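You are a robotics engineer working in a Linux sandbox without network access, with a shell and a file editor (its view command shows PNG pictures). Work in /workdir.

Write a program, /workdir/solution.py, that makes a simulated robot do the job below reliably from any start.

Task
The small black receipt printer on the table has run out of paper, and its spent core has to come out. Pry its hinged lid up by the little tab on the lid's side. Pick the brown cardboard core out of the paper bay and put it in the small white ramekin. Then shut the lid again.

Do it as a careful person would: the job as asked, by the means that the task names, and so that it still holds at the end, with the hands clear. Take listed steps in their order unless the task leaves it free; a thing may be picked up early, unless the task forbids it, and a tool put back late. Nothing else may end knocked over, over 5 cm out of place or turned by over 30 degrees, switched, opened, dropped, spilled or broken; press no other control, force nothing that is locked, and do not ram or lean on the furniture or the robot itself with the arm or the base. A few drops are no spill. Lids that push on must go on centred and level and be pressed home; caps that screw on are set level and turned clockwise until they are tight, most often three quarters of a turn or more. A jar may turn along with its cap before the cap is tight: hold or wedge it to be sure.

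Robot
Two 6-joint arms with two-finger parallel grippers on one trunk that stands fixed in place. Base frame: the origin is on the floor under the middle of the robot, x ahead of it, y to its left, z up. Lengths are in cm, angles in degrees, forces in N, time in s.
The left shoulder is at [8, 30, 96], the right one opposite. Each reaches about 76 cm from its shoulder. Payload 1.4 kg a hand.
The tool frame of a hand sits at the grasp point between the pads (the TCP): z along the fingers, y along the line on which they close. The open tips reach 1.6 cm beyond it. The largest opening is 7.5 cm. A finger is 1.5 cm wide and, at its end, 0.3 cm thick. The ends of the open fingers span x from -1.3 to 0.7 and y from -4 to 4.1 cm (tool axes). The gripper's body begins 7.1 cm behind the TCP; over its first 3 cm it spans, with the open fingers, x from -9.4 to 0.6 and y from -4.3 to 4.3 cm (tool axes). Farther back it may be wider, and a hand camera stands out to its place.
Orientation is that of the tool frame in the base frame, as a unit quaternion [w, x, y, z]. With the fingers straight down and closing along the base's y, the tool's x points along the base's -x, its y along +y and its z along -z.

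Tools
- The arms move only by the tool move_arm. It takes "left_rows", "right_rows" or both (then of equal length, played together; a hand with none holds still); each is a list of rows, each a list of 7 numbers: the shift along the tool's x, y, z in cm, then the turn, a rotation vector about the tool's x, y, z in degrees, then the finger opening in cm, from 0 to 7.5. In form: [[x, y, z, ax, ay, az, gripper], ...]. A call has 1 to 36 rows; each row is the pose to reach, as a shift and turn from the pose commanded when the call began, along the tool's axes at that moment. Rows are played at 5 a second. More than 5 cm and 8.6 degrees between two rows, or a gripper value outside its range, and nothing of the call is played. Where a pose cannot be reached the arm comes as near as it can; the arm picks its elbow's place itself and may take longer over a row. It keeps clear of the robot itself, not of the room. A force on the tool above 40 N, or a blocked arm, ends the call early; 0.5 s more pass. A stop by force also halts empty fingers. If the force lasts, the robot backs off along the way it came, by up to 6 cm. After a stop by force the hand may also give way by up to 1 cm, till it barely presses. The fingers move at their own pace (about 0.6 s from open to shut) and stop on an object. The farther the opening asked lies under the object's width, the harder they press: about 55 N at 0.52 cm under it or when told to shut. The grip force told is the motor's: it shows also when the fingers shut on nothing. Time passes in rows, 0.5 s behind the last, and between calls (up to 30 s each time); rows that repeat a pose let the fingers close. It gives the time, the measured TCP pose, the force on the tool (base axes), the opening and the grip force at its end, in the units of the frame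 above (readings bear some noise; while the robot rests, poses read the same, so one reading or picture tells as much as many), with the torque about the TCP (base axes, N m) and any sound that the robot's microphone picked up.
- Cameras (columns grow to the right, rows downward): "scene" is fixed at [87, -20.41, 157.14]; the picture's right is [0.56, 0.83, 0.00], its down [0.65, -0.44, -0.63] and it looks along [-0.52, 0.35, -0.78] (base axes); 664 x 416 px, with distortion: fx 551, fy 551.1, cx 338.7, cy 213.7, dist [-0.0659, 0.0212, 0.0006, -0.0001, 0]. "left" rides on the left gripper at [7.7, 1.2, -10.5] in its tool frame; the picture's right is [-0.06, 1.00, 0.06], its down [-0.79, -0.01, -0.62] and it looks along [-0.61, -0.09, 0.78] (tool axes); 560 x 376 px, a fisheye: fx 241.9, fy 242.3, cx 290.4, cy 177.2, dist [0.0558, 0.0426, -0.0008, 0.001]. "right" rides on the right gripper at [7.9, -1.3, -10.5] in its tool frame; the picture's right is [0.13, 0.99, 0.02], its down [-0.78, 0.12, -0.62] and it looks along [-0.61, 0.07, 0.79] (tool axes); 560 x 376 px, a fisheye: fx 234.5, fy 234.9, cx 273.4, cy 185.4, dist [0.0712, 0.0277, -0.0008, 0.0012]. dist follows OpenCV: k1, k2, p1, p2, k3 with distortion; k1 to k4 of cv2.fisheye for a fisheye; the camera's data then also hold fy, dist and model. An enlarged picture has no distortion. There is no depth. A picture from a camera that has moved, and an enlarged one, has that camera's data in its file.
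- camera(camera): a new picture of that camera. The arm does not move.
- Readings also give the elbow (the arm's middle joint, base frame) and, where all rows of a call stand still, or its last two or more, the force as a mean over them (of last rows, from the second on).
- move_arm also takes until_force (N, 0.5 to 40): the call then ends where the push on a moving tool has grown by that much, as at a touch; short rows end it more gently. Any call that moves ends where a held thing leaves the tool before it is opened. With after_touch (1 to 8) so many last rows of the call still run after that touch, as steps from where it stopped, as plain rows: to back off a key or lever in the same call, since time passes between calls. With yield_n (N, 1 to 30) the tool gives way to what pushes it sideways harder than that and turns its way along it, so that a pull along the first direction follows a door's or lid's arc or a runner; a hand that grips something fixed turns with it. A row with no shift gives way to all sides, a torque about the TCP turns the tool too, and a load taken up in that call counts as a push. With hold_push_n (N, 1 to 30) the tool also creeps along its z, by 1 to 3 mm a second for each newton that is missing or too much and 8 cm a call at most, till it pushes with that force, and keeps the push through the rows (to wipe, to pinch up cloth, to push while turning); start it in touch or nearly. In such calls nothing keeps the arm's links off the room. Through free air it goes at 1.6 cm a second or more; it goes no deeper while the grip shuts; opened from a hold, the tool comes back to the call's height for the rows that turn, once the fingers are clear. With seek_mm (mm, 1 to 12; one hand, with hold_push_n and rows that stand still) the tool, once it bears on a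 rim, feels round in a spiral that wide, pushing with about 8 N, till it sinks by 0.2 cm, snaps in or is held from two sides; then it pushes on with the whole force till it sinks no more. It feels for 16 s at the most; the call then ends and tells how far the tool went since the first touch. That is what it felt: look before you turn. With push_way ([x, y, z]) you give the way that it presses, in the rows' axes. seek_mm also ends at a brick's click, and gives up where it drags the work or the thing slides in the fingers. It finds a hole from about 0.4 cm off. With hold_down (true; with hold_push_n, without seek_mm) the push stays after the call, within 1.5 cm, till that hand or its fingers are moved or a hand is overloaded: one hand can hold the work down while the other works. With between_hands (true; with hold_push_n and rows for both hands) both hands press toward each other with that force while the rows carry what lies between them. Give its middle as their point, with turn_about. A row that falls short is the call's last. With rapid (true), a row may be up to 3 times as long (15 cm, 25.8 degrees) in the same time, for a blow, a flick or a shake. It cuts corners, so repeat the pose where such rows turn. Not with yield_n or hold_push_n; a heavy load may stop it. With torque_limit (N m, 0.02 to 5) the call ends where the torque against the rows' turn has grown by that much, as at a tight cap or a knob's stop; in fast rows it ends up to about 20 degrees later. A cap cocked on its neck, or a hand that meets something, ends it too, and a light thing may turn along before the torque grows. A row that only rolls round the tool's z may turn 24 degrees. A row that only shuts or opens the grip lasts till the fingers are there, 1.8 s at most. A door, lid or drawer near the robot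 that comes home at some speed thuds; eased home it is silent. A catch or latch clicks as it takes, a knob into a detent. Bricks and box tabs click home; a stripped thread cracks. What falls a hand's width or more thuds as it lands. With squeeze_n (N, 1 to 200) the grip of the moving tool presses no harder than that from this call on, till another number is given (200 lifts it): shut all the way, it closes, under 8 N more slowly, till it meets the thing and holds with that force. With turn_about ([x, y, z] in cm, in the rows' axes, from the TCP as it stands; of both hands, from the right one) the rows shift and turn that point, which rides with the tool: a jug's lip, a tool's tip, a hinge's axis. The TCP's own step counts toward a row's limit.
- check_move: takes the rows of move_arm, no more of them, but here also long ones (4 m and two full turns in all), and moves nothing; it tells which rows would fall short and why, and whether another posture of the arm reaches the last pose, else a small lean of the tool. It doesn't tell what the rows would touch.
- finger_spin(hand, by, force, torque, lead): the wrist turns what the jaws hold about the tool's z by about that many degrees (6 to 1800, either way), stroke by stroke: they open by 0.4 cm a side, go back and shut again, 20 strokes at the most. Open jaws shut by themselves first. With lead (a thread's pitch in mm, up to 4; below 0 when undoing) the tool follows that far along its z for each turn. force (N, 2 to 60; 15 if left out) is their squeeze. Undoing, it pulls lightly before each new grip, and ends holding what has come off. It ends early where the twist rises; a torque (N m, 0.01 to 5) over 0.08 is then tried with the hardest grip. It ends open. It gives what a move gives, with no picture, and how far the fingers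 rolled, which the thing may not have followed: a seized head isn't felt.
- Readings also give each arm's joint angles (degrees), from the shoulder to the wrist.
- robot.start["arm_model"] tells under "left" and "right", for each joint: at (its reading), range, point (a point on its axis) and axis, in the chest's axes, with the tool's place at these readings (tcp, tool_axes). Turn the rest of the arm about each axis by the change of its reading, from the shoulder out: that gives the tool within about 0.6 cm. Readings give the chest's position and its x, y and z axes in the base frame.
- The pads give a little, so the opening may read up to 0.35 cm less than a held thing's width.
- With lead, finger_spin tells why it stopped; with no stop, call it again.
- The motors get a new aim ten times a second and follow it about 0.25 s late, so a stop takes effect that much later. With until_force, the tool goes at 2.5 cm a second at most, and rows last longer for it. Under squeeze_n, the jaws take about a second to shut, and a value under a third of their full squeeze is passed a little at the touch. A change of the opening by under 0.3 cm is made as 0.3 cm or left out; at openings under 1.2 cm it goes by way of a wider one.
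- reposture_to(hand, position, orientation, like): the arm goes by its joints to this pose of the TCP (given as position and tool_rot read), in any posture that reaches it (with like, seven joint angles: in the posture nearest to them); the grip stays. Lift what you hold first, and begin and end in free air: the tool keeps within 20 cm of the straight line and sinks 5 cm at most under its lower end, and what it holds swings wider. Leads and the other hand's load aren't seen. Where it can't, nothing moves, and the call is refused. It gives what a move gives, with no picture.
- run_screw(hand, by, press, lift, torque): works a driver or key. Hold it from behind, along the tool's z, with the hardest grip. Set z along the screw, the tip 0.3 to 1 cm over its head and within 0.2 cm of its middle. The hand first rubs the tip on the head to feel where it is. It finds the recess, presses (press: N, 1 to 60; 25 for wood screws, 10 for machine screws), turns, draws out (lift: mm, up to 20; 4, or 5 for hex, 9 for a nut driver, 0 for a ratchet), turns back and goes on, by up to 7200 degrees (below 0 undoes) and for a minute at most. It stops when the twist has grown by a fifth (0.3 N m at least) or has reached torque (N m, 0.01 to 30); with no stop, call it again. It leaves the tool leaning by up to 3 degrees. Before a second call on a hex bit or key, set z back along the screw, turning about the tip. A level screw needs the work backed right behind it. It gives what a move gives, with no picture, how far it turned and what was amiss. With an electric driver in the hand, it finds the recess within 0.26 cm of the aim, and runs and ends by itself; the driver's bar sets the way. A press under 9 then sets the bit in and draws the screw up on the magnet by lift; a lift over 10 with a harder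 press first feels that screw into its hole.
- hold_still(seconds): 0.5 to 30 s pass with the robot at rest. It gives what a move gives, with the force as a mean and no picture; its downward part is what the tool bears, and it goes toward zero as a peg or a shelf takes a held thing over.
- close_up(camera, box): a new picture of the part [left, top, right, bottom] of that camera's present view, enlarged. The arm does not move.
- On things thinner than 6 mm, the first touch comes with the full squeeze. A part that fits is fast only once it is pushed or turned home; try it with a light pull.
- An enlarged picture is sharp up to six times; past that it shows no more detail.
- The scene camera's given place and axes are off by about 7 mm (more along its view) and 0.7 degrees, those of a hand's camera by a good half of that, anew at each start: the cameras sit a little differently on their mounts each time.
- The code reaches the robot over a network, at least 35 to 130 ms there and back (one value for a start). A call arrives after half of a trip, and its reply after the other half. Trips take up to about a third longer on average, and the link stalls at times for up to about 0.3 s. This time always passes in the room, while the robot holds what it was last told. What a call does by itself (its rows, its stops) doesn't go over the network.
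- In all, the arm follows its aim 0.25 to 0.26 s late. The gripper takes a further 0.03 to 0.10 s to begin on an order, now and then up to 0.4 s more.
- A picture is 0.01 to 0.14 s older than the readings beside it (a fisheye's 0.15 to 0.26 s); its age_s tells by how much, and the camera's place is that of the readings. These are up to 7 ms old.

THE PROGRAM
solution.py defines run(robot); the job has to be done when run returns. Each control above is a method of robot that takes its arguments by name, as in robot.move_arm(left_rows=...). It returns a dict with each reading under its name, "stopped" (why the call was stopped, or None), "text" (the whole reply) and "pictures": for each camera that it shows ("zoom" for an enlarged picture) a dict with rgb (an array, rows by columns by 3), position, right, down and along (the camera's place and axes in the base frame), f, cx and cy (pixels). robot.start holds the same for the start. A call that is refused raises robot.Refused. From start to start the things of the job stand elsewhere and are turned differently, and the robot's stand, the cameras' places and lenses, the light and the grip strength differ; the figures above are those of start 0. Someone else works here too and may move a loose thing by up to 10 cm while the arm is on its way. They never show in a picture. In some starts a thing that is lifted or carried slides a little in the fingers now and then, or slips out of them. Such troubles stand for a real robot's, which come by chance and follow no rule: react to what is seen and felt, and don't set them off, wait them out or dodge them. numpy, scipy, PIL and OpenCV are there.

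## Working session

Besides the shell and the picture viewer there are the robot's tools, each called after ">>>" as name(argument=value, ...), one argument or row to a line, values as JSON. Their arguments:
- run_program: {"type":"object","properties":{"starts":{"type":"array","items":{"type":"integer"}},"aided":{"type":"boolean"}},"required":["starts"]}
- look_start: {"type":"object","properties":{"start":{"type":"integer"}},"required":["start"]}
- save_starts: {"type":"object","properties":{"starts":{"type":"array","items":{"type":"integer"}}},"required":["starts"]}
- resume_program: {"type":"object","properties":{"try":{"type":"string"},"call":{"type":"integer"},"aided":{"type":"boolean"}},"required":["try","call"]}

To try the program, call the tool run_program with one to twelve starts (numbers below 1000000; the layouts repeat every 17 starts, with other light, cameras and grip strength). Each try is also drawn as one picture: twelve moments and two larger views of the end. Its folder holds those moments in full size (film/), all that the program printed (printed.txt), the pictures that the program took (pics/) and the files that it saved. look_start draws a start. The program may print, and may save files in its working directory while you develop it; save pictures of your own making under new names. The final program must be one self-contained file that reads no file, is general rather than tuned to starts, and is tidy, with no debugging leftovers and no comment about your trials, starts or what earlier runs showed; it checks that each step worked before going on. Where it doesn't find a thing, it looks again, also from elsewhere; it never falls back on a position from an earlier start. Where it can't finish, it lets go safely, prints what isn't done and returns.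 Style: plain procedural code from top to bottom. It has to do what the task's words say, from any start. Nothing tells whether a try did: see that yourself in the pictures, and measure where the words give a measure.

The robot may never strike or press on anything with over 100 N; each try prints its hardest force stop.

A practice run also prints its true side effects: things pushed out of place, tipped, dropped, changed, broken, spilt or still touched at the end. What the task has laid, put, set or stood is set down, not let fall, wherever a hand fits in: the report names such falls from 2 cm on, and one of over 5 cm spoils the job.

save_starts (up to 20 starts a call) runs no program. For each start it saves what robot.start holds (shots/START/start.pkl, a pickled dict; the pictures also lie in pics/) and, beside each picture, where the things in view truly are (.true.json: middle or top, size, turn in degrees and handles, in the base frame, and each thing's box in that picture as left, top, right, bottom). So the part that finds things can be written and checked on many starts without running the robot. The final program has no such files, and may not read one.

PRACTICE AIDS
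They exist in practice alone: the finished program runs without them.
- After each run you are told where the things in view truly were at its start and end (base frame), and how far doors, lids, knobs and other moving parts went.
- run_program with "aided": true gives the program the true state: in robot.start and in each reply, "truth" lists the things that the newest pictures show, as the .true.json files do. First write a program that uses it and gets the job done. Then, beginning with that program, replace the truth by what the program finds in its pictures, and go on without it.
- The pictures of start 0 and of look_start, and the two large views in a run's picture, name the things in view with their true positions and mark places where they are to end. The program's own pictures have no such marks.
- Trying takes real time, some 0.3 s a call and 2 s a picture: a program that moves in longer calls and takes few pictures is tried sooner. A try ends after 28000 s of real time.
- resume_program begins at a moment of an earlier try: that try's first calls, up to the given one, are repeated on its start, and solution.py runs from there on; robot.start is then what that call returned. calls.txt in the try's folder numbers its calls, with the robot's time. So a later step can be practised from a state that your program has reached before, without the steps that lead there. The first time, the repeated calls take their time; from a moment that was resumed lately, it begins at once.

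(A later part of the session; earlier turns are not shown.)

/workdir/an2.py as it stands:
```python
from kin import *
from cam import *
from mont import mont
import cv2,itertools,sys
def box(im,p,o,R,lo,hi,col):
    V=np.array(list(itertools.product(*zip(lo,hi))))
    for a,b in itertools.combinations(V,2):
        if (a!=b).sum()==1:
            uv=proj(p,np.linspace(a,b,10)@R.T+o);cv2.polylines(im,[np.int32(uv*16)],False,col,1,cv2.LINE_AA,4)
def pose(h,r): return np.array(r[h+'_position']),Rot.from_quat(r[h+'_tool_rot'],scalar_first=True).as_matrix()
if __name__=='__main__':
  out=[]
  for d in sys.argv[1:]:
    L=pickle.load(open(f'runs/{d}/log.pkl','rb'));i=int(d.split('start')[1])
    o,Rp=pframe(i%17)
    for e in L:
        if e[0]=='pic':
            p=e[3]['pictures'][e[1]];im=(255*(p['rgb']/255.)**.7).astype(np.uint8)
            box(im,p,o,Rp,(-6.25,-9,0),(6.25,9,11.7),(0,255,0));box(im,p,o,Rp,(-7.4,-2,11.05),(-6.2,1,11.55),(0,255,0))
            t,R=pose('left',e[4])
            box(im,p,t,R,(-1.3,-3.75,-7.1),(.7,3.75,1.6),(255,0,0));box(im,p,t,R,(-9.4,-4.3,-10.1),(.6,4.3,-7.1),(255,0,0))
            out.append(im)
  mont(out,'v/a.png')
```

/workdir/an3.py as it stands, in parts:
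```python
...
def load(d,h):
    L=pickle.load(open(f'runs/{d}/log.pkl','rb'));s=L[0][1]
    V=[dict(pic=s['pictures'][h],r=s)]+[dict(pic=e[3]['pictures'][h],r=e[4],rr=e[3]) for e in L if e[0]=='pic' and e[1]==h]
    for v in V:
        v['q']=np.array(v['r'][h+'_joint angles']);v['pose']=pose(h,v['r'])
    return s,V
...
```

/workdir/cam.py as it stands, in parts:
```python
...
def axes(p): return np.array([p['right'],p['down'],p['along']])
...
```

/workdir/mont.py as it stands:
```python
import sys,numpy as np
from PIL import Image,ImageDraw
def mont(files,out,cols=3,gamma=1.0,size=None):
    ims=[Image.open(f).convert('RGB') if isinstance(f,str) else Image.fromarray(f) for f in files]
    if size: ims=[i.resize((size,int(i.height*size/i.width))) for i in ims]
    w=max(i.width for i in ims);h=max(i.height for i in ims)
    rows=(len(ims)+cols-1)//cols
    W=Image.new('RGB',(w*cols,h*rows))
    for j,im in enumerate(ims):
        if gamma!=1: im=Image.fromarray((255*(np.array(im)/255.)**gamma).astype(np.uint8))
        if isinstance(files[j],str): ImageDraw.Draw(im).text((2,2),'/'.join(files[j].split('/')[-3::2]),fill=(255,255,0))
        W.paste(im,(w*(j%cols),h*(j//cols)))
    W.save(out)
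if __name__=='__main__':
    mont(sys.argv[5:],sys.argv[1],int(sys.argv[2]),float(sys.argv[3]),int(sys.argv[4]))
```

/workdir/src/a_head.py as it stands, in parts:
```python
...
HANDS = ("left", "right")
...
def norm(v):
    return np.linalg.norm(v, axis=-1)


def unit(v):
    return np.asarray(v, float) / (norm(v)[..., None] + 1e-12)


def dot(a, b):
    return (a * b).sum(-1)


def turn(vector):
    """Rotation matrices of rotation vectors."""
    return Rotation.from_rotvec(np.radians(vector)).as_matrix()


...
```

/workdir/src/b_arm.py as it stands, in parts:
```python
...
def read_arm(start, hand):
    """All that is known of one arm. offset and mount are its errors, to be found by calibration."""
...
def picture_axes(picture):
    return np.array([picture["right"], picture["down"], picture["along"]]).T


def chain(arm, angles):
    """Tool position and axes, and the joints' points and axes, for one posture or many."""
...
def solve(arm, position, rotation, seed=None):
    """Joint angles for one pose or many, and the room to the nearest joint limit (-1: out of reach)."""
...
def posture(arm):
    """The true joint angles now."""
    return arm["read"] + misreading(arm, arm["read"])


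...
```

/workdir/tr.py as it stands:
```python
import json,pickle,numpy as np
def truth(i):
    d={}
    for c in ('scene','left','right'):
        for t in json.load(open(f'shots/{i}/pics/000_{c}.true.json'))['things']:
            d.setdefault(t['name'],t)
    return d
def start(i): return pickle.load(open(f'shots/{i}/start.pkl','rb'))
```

```bash
cd /workdir && cat an3.py; python3 - <<'E'
import pickle,numpy as np
from mont import mont
for i in (0,3,22):
    s,V=pickle.load(open(f'runs/008_start{i}/views.pkl','rb'))
    mont([v['picture']['rgb'] for v in V],f'v/s{i}.png',4,1.0,480)
from tr import *
import json
print(json.dumps(truth(0),indent=0)[:3000].replace('\n',' '))
E
```

```text
from an2 import *
from scipy.optimize import least_squares
import time
np.set_printoptions(precision=2,suppress=True,linewidth=200)
def load(d,h):
    L=pickle.load(open(f'runs/{d}/log.pkl','rb'));s=L[0][1]
    V=[dict(pic=s['pictures'][h],r=s)]+[dict(pic=e[3]['pictures'][h],r=e[4],rr=e[3]) for e in L if e[0]=='pic' and e[1]==h]
    for v in V:
        v['q']=np.array(v['r'][h+'_joint angles']);v['pose']=pose(h,v['r'])
    return s,V
def feats(V):
    sift=cv2.SIFT_create(1500,contrastThreshold=0.012)
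    G=[cv2.cvtColor(v['pic']['rgb'],cv2.COLOR_RGB2GRAY) for v in V]
    for v,g in zip(V,G):
        g=cv2.createCLAHE(2.0,(6,4)).apply(g)
        k,d=cv2.SIFT_create(1500,3,0.02,10,1.6,cv2.CV_32F,True).detectAndCompute(g,None)
        v['uv']=np.array([x.pt for x in k]);v['d']=np.sqrt(d/d.sum(1,keepdims=True));v['ray']=rays_cam(v['pic'],v['uv']);v['sz']=np.array([x.size for x in k])
def match(V):
    M=[]
    for i,j in itertools.combinations(range(len(V)),2):
        a,b=V[i],V[j];S=a['d']@b['d'].T
        k=S.argmax(1);top=np.partition(S,-2,1)[:,-2:]
        ok=(S.argmax(0)[k]==np.arange(len(k)))&((1-top[:,1])<0.6*(1-top[:,0]))
        ok&=(np.linalg.norm(a['uv']-b['uv'][k],axis=1)>6)&(a['sz']<10)
        for n in np.nonzero(ok)[0]: M.append((i,j,*a['ray'][n],*b['ray'][k[n]],n,k[n]))
    return np.array(M)
def epi(C,Rs,M):
    i,j=M[:,0].astype(int),M[:,1].astype(int)
    a=np.einsum('nij,nj->ni',Rs[i],M[:,2:5]);b=np.einsum('nij,nj->ni',Rs[j],M[:,5:8])
    t=C[j]-C[i];t/=np.linalg.norm(t,axis=1,keepdims=True)
    na,nb=np.cross(t,a),np.cross(t,b)
    return 240*(na*b).sum(1)/np.sqrt((na**2).sum(1)+(nb**2).sum(1)+1e-6)
def cams(m,V,dq,mount):
    C=[];Rs=[];T=[]
    for v,d in zip(V,dq):
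        p0,R0,_,_=fk(m,v['q']);p1,R1,_,_=fk(m,v['q']+d)
        D=R1@R0.T
        C.append(p1+D@(v['pic']['position']-p0)+R1@mount[:3]);Rs.append(D@axes(v['pic']).T@rv(mount[3:]));T.append(np.r_[p1-p0,np.degrees(Rot.from_matrix(D).as_rotvec())])
    return np.array(C),np.array(Rs),np.array(T)
if __name__=='__main__':
 for d in sys.argv[1:]:
  for h in ('left','right'):
    s,V=load(d,h);m=s['arm_model'][h]
    print(d,h,V[1]['rr'].keys(), 'fk err',np.abs([fk(m,v['q'])[0]-v['pose'][0] for v in V]).max(0),'cam in tool',np.ptp([v['pose'][1].T@(v['pic']['position']-v['pose'][0]) for v in V],axis=0))
    t=time.time();feats(V);M=match(V);n=len(V)
    x=np.zeros(13)
    for sc in (10,3,1,.5):
        f=lambda x:np.r_[epi(*cams(m,V,[x[:7]]*n,x[7:])[:2],M),x/np.r_[[5]*7,[.3]*6]*.4]
        x=least_squares(f,x,loss='cauchy',f_scale=sc).x
    e=f(x)[:len(M)];print(len(M),'inl',(abs(e)<1).mean(),(abs(e)<3).mean(),np.median(abs(e)),x,time.time()-t)
    y=np.r_[x,np.zeros(7*n)]
    for sc in (2,.5):
        g=lambda y:np.r_[epi(*cams(m,V,y[:7]+y[13:].reshape(n,7),y[7:13])[:2],M),y/np.r_[[5]*7,[.3]*6,[.5]*(7*n)]*.4]
        y=least_squares(g,y,loss='cauchy',f_scale=sc,max_nfev=25).x
    e=g(y)[:len(M)];print('free',(abs(e)<1).mean(),(abs(e)<3).mean(),np.median(abs(e)),y[:13])
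    if d==sys.argv[1]: print(np.c_[y[13:].reshape(n,7),cams(m,V,y[:7]+y[13:].reshape(n,7),y[7:13])[2],[v['q'] for v in V]])
{ "receipt printer lid": { "name": "receipt printer lid", "centre": [ 63.5, 0.2, 85.7 ], "handles": [ [ 56.3, 3.1, 86.0 ] ], "moves": "turns", "axis": [ -0.64, 0.77, 0.0 ], "pivot": [ 68.1, 4.0, 84.9 ], "now": -0.0, "shut_open": [ 0.0, 95.0 ], "box": [ 315, 306, 417, 418 ] }, "ramekin": { "name": "ramekin", "centre": [ 42.4, 5.0, 76.9 ], "size": [ 8.5, 8.5, 4.5 ], "yaw": 175.0, "tilt": 0, "foot_top_z": [ 74.6, 79.2 ], "box": [ 290, 244, 340, 298 ] }, "napkin": { "name": "napkin", "centre": [ 25.1, 12.1, 74.7 ], "corners": [ [ 35.5, 7.9, 74.7 ], [ 23.4, 23.4, 74.7 ], [ 14.9, 16.6, 74.7 ], [ 27.1, 1.1, 74.7 ] ], "top_z": 74.8, "own_corners": [ [ 23.4, 23.4, 74.7 ], [ 14.9, 16.6, 74.7 ], [ 27.1, 1.1, 74.7 ], [ 35.5, 7.9, 74.7 ] ], "lies_open": 1.0, "box": [ 252, 156, 340, 243 ] }, "receipt printer feed button": { "name": "receipt printer feed button", "centre": [ 54.0, -7.7, 81.6 ], "handles": [ [ 53.8, -7.8, 81.6 ] ], "moves": "slides", "axis": [ 0.77, 0.64, 0.0 ], "now": -0.0, "shut_open": [ 0.0, 0.2 ] }, "receipt printer": { "name": "receipt printer", "centre": [ 61.1, -1.8, 80.6 ], "size": [ 12.5, 18.0, 11.8 ], "yaw": -50.0, "tilt": 0, "foot_top_z": [ 74.6, 86.5 ], "box": [ 269, 303, 400, 432 ] }, "fork": { "name": "fork", "centre": [ 68.4, 44.0, 74.9 ], "size": [ 2.4, 19.5, 0.4 ], "yaw": -138.0, "tilt": 0, "foot_top_z": [ 74.7, 75.1 ], "box": [ 575, 229, 591, 323 ] }, "table lantern": { "name": "table lantern", "centre": [ 77.4, 18.4, 81.3 ], "size": [ 6.2, 6.2, 13.4 ], "yaw": -140.0, "tilt": 0, "foot_top_z": [ 74.6, 88.0 ], "box": [ 494, 341, 564, 418 ] } }
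```

View /workdir/v/s0.png

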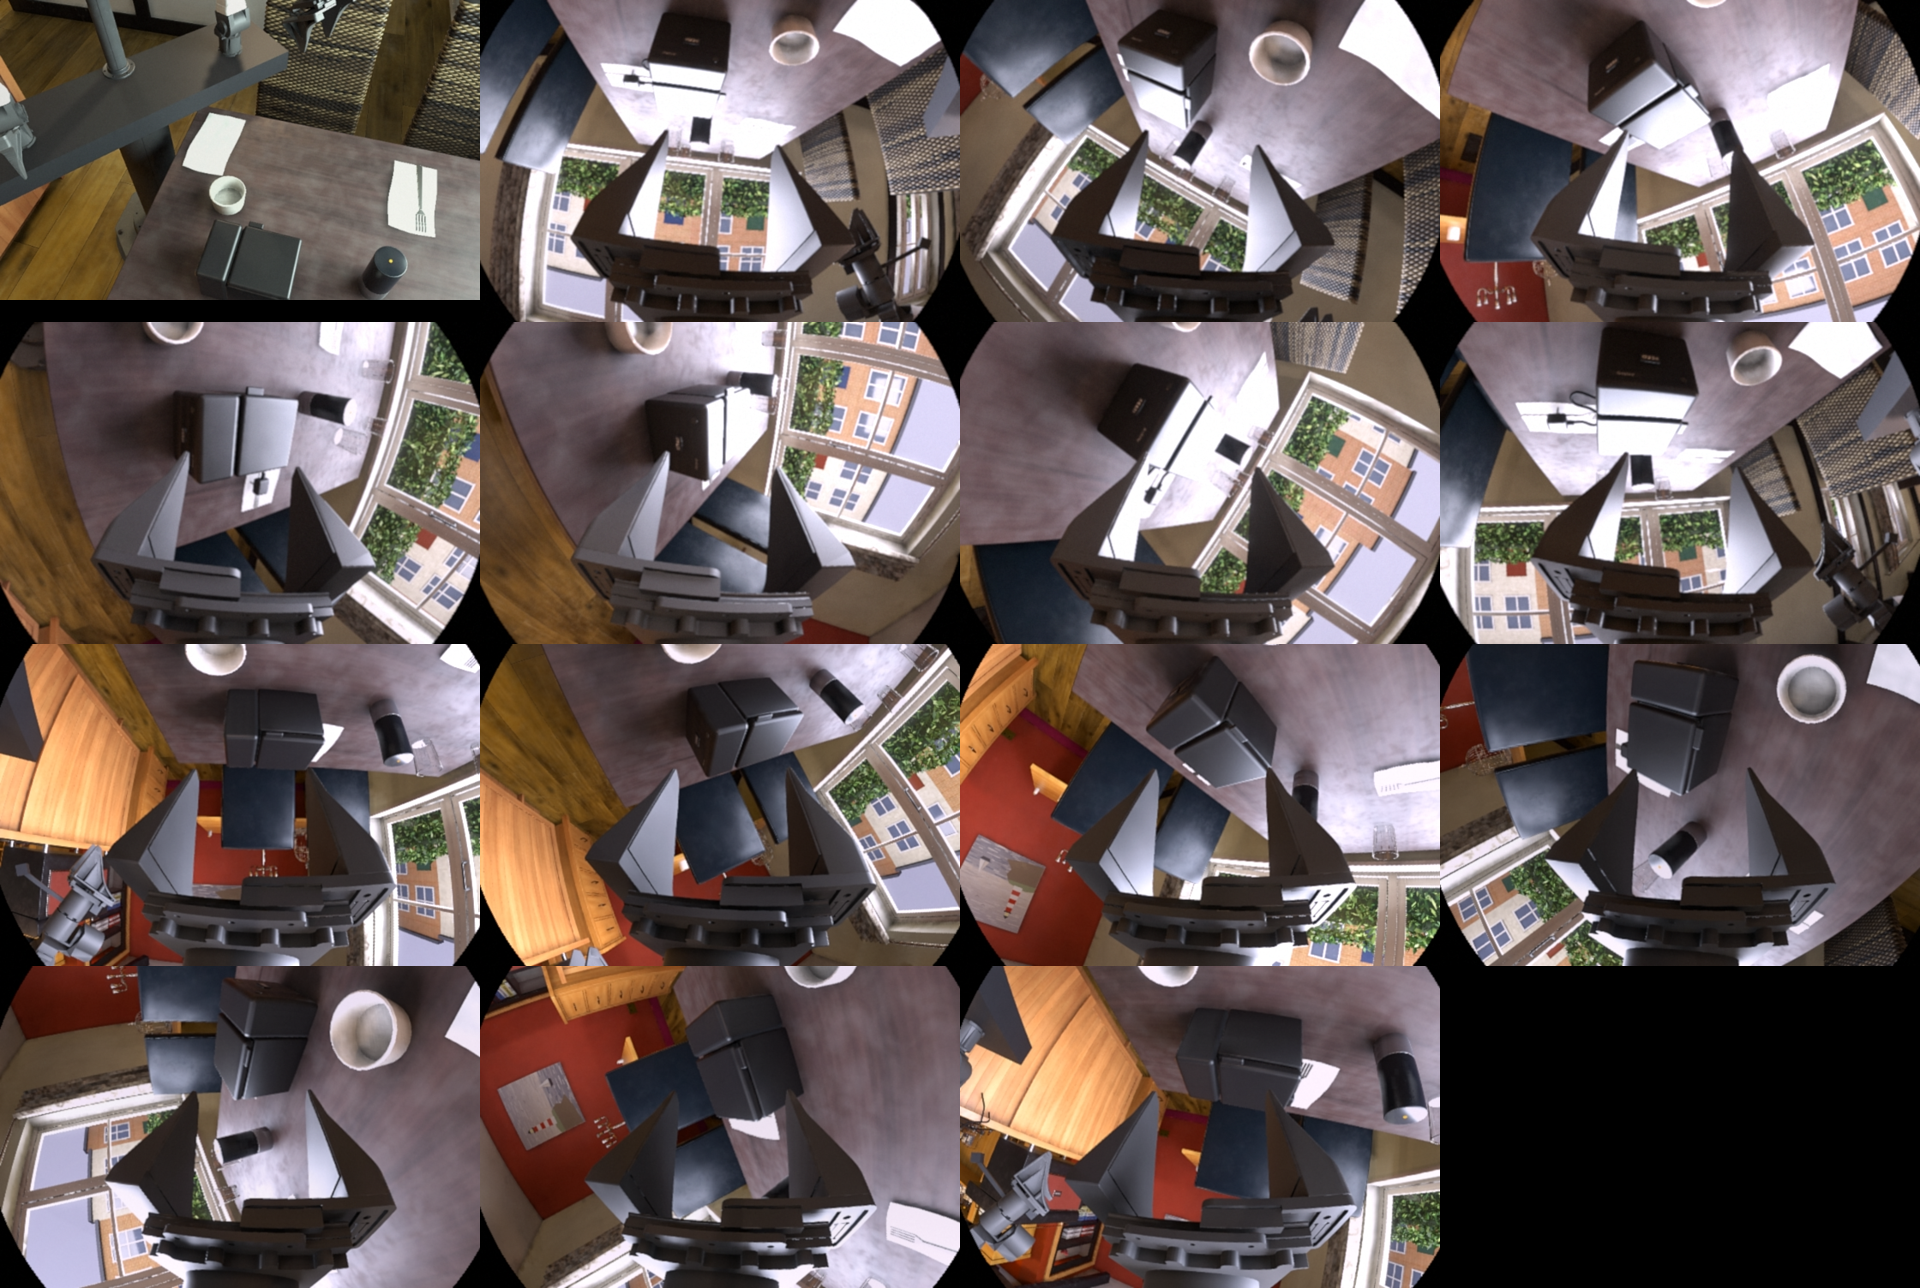

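View /workdir/v/s3.png

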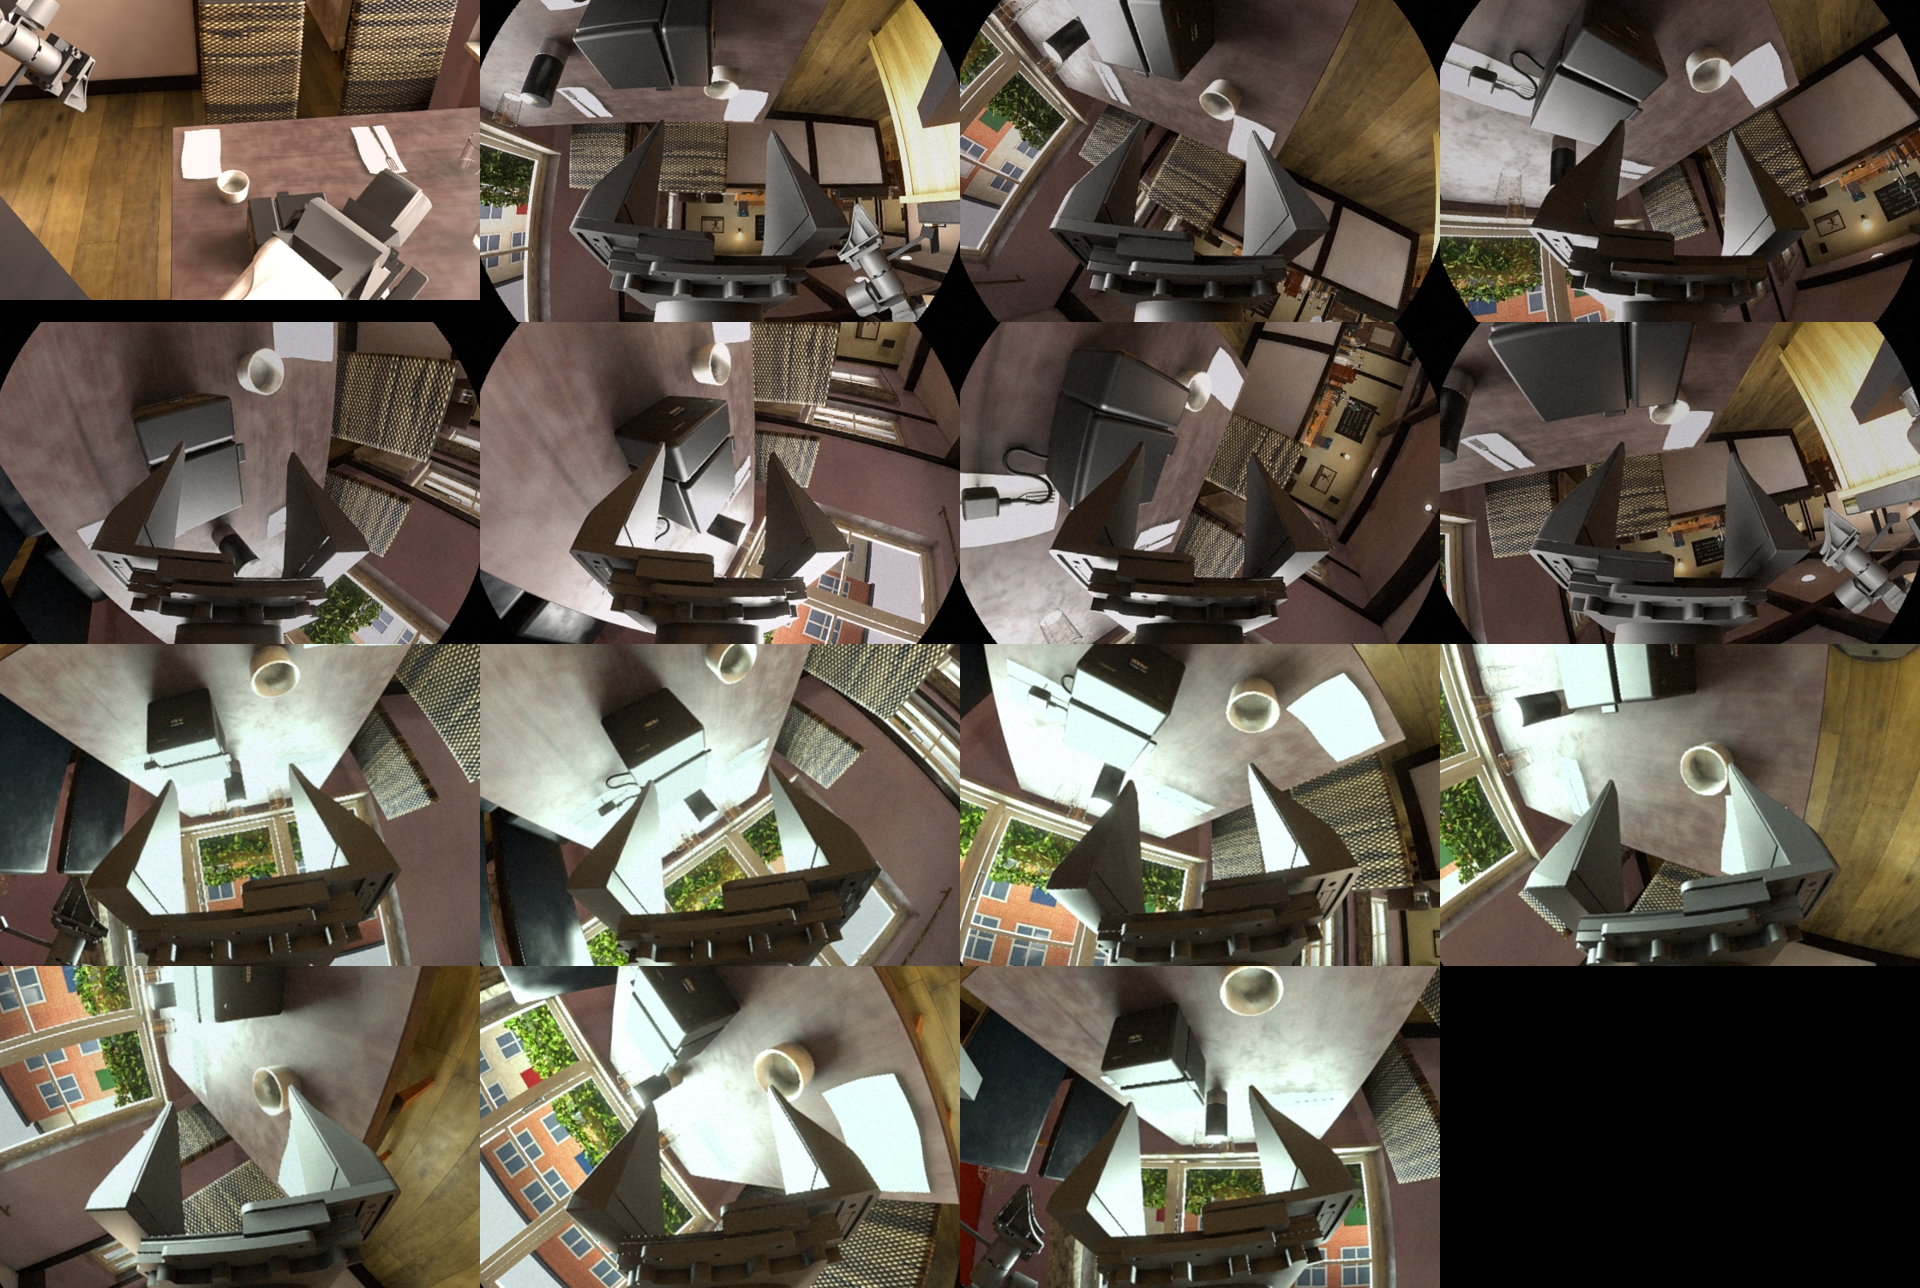

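```bash
cd /workdir && cat > src/c_cam.py <<'E'


# ---------------------------------------------------------------- cameras

def lens(picture, points):
    """Pixels of points given in the camera's axes."""
    x, y, z = np.moveaxis(points, -1, 0)
    radius = np.hypot(x, y) + 1e-9
    if picture.get("model") == "fisheye":
        out, terms = np.arctan2(radius, z), picture["dist"]
    else:
        out, terms = radius / np.maximum(z, 0.1), picture.get("dist", [])[:2]
    scale = out * np.polyval([*terms[::-1], 1], out ** 2) / radius
    return np.stack([picture["cx"] + picture["f"] * x * scale,
                     picture["cy"] + picture.get("fy", picture["f"]) * y * scale], -1)


def sight_lines(picture, pixels):
    """Unit vectors, in the camera's axes, that pixels look along."""
    angles = np.linspace(0, 1.5, 1500)
    table = lens(picture, 9 * np.stack([np.sin(angles), 0 * angles, np.cos(angles)], -1))[:, 0] - picture["cx"]
    flat = (pixels - [picture["cx"], picture["cy"]]) * [1, picture["f"] / picture.get("fy", picture["f"])]
    out = np.interp(norm(flat), table, angles)[..., None]
    return np.concatenate([unit(flat) * np.sin(out), np.cos(out)], -1)


def camera_pose(view):
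    """The true pose of the camera that took a view."""
    source = view["source"]
    position, rotation = source["eye"] + source["mount"][:3], view["axes"] @ turn(source["mount"][3:])
    if "hand" not in source:
        return position, rotation
    p, r = chain(source, view["read"] + source["offset"] + view["play"])[:2]
    return p + r @ position, r @ rotation


def project(view, points):
    position, rotation = view["pose"]
    return lens(view["picture"], (points - position) @ rotation)


def sample(image, pixels):
    """An image's values at any array of pixels; 0 outside it."""
    flat = np.clip(pixels, -9, 9999).reshape(-1, 2).astype(np.float32)
    grid = np.resize(flat, (len(flat) // 1000 + 1, 1000, 2))
    values = cv2.remap(image, grid, None, cv2.INTER_LINEAR).reshape((-1,) + image.shape[2:])
    return values[:len(flat)].reshape(pixels.shape[:-1] + image.shape[2:])


def make_view(source, picture):
    """A picture with all that is needed to measure in it. clear is 0 where the own hand hides the room."""
    view = {"source": source, "picture": picture, "play": np.zeros(6), "axes": source["eye_axes"]}
    clear = np.zeros(picture["rgb"].shape[:2], np.float32)
    clear[4:-4, 4:-4] = 1
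    if "hand" in source:
        view["read"] = posture(source) - source["offset"]
        rows, columns = np.indices(clear.shape)
        clear[np.hypot(columns - picture["cx"], rows - picture["cy"]) > 1.12 * picture["f"]] = 0
        half = source["gap"] / 2
        finger = np.array([[1.1, half - 0.4, 2], [1.1, half + 0.8, 2], [1.1, half + 2.4, -4], [1.1, half - 0.4, -4],
                           [1.1, half + 3, -7], [-1, half - 0.4, 2], [-9.8, half - 0.4, -4], [-9.8, half, -9]])
        body = np.array(list(itertools.product((-9.8, 1), (-4.6, 4.6), (-5.6, -12))))
        for part in (finger, finger * [1, -1, 1], body):
            corners = lens(picture, (part - source["eye"]) @ source["eye_axes"])
            cv2.fillConvexPoly(clear, cv2.convexHull(corners.astype(np.int32)), 0)
    view["clear"] = clear
    view["tone"] = cv2.GaussianBlur(np.log(picture["rgb"].astype(np.float32) + 25), (0, 0), 0.7)
    view["pose"] = camera_pose(view)
    return view


def look(world, camera):
    return make_view(world[camera], world["robot"].camera(camera=camera)["pictures"][camera])


def match_views(views):
    """Pairs of views with the sight lines to the spots of the room that both show."""
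    finder = cv2.SIFT_create(1500, 3, 0.02, 10, 1.6, cv2.CV_32F, True)
    found, pairs = [], []
    for view in views:
        grey = cv2.createCLAHE(2.0, (6, 4)).apply(cv2.cvtColor(view["picture"]["rgb"], cv2.COLOR_RGB2GRAY))
        spots, marks = finder.detectAndCompute(grey, view["clear"].astype(np.uint8))
        if len(spots) > 10:
            lines = sight_lines(view["picture"], np.array([spot.pt for spot in spots]))
            found.append((view, lines, np.sqrt(marks / marks.sum(1, keepdims=True))))
    for (a, lines_a, marks_a), (b, lines_b, marks_b) in itertools.combinations(found, 2):
        unlike = 1 - marks_a @ marks_b.T
        best, closest = unlike.argmin(1), np.partition(unlike, 1, 1)
        good = (unlike.argmin(0)[best] == np.arange(len(best))) & (closest[:, 0] < 0.55 * closest[:, 1])
        if good.sum() > 12:
            keep = np.flatnonzero(good)[::good.sum() // 100 + 1]
            pairs.append((a, b, lines_a[keep], lines_b[best[keep]]))
    return pairs


def match_misses(a, b, lines_a, lines_b):
    """By how many pixels matched sight lines fail to meet."""
    base = unit(b["pose"][0] - a["pose"][0])
    skew = np.array([[0, -base[2], base[1]], [base[2], 0, -base[0]], [-base[1], base[0], 0]])
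    essential = a["pose"][1].T @ skew @ b["pose"][1]
    across_a, across_b = lines_a @ essential, lines_b @ essential.T
    return 240 * dot(across_a, lines_b) / np.sqrt(dot(across_a, across_a) + dot(across_b, across_b) + 1e-6)


def adjust(unknowns, terms, scale):
    """One robust least-squares step.

    unknowns: (owner, key, prior value, prior spread) of each array to be improved in place.
    terms: (function, arguments); the function gives misses in pixels, and those far over `scale` are ignored.
    """
    values = np.concatenate([owner[key] for owner, key, _, _ in unknowns])
    priors = np.concatenate([prior + 0 * owner[key] for owner, key, prior, _ in unknowns])
    firmness = np.concatenate([spread for _, _, _, spread in unknowns]) ** -2.0
    views = {id(a): a for _, arguments in terms for a in arguments if isinstance(a, dict) and "source" in a}.values()
    misses = [function(*arguments) for function, arguments in terms]
    ends = np.cumsum([0] + [len(miss) for miss in misses])
    rates = []
    for owner, key, _, _ in unknowns:
        moved = [view for view in views if view is owner or view["source"] is owner]
        changed = {id(item) for item in moved + [owner]}
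        poses = [view["pose"] for view in moved]
        for k in range(len(owner[key])):
            owner[key][k] += 1e-3
            for view in moved:
                view["pose"] = camera_pose(view)
            rates.append(np.zeros(ends[-1]))
            for n, (function, arguments) in enumerate(terms):
                if changed.intersection(map(id, arguments)):
                    rates[-1][ends[n]:ends[n + 1]] = (function(*arguments) - misses[n]) / 1e-3
            owner[key][k] -= 1e-3
        for view, pose in zip(moved, poses):
            view["pose"] = pose
    rates, misses = np.array(rates), np.concatenate(misses)
    weighted = rates / (scale * (1 + (misses / scale) ** 2)) ** 2
    values -= np.linalg.solve(weighted @ rates.T + np.diag(firmness), weighted @ misses + firmness * (values - priors))
    for owner, key, _, _ in unknowns:
        owner[key], values = np.split(values, [len(owner[key])])
    for view in views:
        view["pose"] = camera_pose(view)
    return misses
E
cat > dev.py <<'E'
import pickle,sys,time,glob
from tr import *
from mont import mont
for f in sorted(glob.glob('/workdir/src/[a-w]_*.py')): exec(compile(open(f).read(),f,'exec'))
np.set_printoptions(precision=2,suppress=True,linewidth=220)
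S8=[0,1,19,3,21,22,23,41,8,9,27,28]
def mkworld(s):
    w={h:read_arm(s,h) for h in HANDS}
    p=s['pictures']['scene']
    w['scene']={'eye':np.array(p['position']),'eye_axes':picture_axes(p),'mount':np.zeros(6)}
    return w
def load8(i):
    s,V=pickle.load(open(f'runs/008_start{i}/views.pkl','rb'))
    w=mkworld(s);views=[]
    for v in V:
        for h in HANDS: w[h]['read']=v['read'][h]
        views.append(make_view(w[v['camera']],v['picture']))
    return w,views
E
cat > t2.py <<'E'
from dev import *
PLAY=[.25,.2,.2,.25,.2,.3]
for i in S8:
    w,V=load8(i);t=time.time()
    P=match_views(V);t1=time.time()
    U=[(w[h],'offset',0,[2,2,2,3,3,3]) for h in HANDS]+[(w[h],'mount',0,[.35,.25,.45,.35,.35,.35]) for h in HANDS]+[(w['scene'],'mount',0,[.8]*3+[.6]*3)]+[(v,'play',0,PLAY) for v in V[1:]]
    for sc in (30,15,8,4,2,1,1): e=adjust(U,[(match_misses,p) for p in P],sc)
    k=np.cumsum([0]+[len(p[2]) for p in P])
    cnt={}
    for n,p in enumerate(P):
        key=p[0]['source'].get('hand','s')[0]+p[1]['source'].get('hand','s')[0];cnt[key]=cnt.get(key,0)+int((abs(e[k[n]:k[n+1]])<1).sum())
    print(i,len(P),len(e),cnt,'%.1f %.1f'%(t1-t,time.time()-t1),w['scene']['mount'],np.std([v['play'] for v in V[1:]],0))
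    for h in HANDS: print('   ',w[h]['offset'],w[h]['mount'])
    pickle.dump((w,V,P),open(f'v/cal{i}.pkl','wb'))
E
export OMP_NUM_THREADS=1 OPENBLAS_NUM_THREADS=1; python3 t2.py
```

```text
0 39 1203 {'rr': 331, 'rl': 172, 'll': 324} 2.3 0.5 [0. 0. 0. 0. 0. 0.] [0.07 0.05 0.03 0.05 0.04 0.08]
    [-0.35 -0.04 -0.48  1.45  2.2   1.17] [ 0.02  0.16 -0.05  0.06 -0.18 -0.25]
    [ 0.56 -0.16  0.18 -1.67 -0.88  0.87] [-0.11  0.03  0.21 -0.02  0.04  0.04]
1 55 1401 {'sl': 4, 'rr': 302, 'rl': 195, 'll': 332} 2.4 0.8 [-0.05  0.02  0.09  0.11  0.12  0.16] [0.07 0.05 0.02 0.04 0.06 0.08]
    [ 0.77 -0.23  1.17 -3.85  0.04 -1.07] [-0.08  0.18 -0.05 -0.22 -0.07 -0.14]
    [-1.23  0.42 -0.3   0.5  -1.05  0.71] [-0.17  0.27  0.06 -0.01 -0.16 -0.23]
19 63 1840 {'sr': 11, 'rr': 359, 'rl': 328, 'll': 379} 2.2 0.6 [-0.21  0.05 -0.14 -0.27 -0.39 -0.17] [0.08 0.03 0.03 0.07 0.05 0.08]
    [-0.47  0.59  0.38  2.24  1.36  1.77] [ 0.11  0.08  0.17 -0.22 -0.15 -0.19]
    [ 1.38 -0.2   0.8  -0.95  0.8   0.23] [ 0.62 -0.03  0.07  0.02  0.    0.01]
3 34 817 {'sr': 12, 'sl': 0, 'rr': 234, 'rl': 97, 'll': 148} 2.1 0.5 [-0.72 -0.17 -0.6   0.01 -0.01 -0.11] [0.07 0.03 0.03 0.04 0.05 0.07]
    [ 1.01 -0.37  0.17 -0.06  2.57 -1.74] [-0.28  0.29 -0.17  0.08  0.12 -0.03]
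    [-1.51  0.87  0.3   2.02 -1.99  0.3 ] [ 0.02  0.03  0.1  -0.27  0.04  0.02]
21 57 1522 {'sr': 1, 'sl': 0, 'rr': 415, 'rl': 225, 'll': 262} 2.3 0.6 [ 0.11 -0.1  -0.14  0.02  0.   -0.23] [0.07 0.04 0.04 0.07 0.06 0.08]
    [-0.98  0.13  0.15  2.06  1.67 -0.6 ] [-0.3   0.25 -0.07  0.    0.1  -0.05]
    [ 1.81  0.12 -0.47 -0.88  1.62  0.2 ] [-0.14  0.03  0.02 -0.14 -0.17 -0.15]
22 65 1887 {'sr': 1, 'sl': 8, 'rr': 503, 'rl': 356, 'll': 335} 2.3 0.6 [-0.13 -0.04  0.33  0.34  0.13  0.16] [0.08 0.06 0.03 0.05 0.06 0.07]
    [ 0.86  0.29  0.14  1.43  1.61 -0.26] [ 0.16  0.1   0.24 -0.36  0.08  0.03]
    [ 0.12  0.42  0.44  1.88  1.33 -0.49] [-0.02 -0.17 -0.1  -0.46 -0.11 -0.01]
23 45 1165 {'sr': 7, 'sl': 7, 'rr': 242, 'rl': 105, 'll': 416} 2.1 0.6 [ 0.07 -0.07 -0.12  0.54  0.03  0.45] [0.07 0.04 0.04 0.04 0.06 0.06]
    [ 0.67 -0.4   0.27 -1.49  0.32  5.66] [ 0.39 -0.16 -0.16 -0.07  0.04  0.03]
    [-0.5   0.31 -0.08 -0.91  0.02 -4.54] [-0.06 -0.23  0.23  0.09  0.06  0.1 ]
41 60 1886 {'sr': 56, 'sl': 10, 'rr': 631, 'rl': 233, 'll': 418} 2.7 0.6 [ 0.57  0.04  0.09 -0.34 -0.11 -0.64] [0.07 0.04 0.03 0.04 0.04 0.1 ]
    [-0.5   0.62 -0.01 -0.22  0.08 -2.69] [-0.17  0.06  0.43 -0.15  0.08  0.07]
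    [ 0.66 -0.36  0.99 -2.51  0.11  0.98] [ 0.03  0.02 -0.48  0.08 -0.01  0.  ]
8 49 1303 {'sr': 4, 'sl': 14, 'rr': 281, 'rl': 103, 'll': 389} 2.5 0.7 [-0.05 -0.11  0.02  0.39  0.01 -0.07] [0.07 0.04 0.02 0.05 0.05 0.08]
    [-0.5  -0.52  0.12  0.45 -0.96 -0.71] [ 0.29  0.19  0.   -0.16  0.01 -0.07]
    [-0.1  -0.21 -0.24 -0.06 -0.32  3.11] [-0.35 -0.03 -0.21  0.23 -0.03  0.06]
9 57 1657 {'rr': 480, 'rl': 304, 'll': 309} 3.2 0.7 [0. 0. 0. 0. 0. 0.] [0.08 0.04 0.03 0.06 0.04 0.05]
    [-2.08  0.15 -0.27  4.37 -0.88 -0.6 ] [ 0.16  0.27  0.16 -0.24  0.2   0.01]
    [ 2.03 -0.76  0.03 -0.71 -0.18  1.54] [ 0.27  0.07  0.13  0.28 -0.15 -0.13]
27 53 1476 {'sl': 6, 'rr': 438, 'rl': 173, 'll': 308} 2.2 0.8 [-0.08 -0.08  0.13  0.17 -0.13 -0.19] [0.08 0.04 0.03 0.05 0.03 0.1 ]
    [-0.93  0.38  0.4  -1.96  0.25 -2.21] [-0.42 -0.12  0.04 -0.03  0.25  0.26]
    [ 1.08  0.43 -0.41 -3.29  0.01 -3.35] [ 0.07  0.08 -0.2  -0.19 -0.1  -0.17]
28 58 1452 {'sl': 17, 'rr': 345, 'rl': 242, 'll': 276} 2.2 0.8 [ 0.82 -0.94  0.11  0.08 -0.67  0.12] [0.09 0.06 0.05 0.04 0.03 0.1 ]
    [ 2.04 -0.27  0.26 -5.51 -1.58 -0.29] [ 0.35  0.11  0.06 -0.33  0.03 -0.07]
    [-1.88 -0.23 -0.11  2.72  2.59  3.65] [-0.24 -0.17 -0.02  0.09 -0.12  0.07]
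```

```bash
cd /workdir && ls runs/005_start31/pics | head -40; python3 mont.py v/m.png 3 0.6 640 runs/002_start{7,14,11}/pics/001_zoom.png $(ls runs/005_start31/pics/*zoom.png | sed -n '1p;6p;$p')
```

```text
000_left.json
000_left.png
000_right.json
000_right.png
000_scene.json
000_scene.png
008_zoom.json
008_zoom.png
023_zoom.json
023_zoom.png
026_zoom.json
026_zoom.png
```

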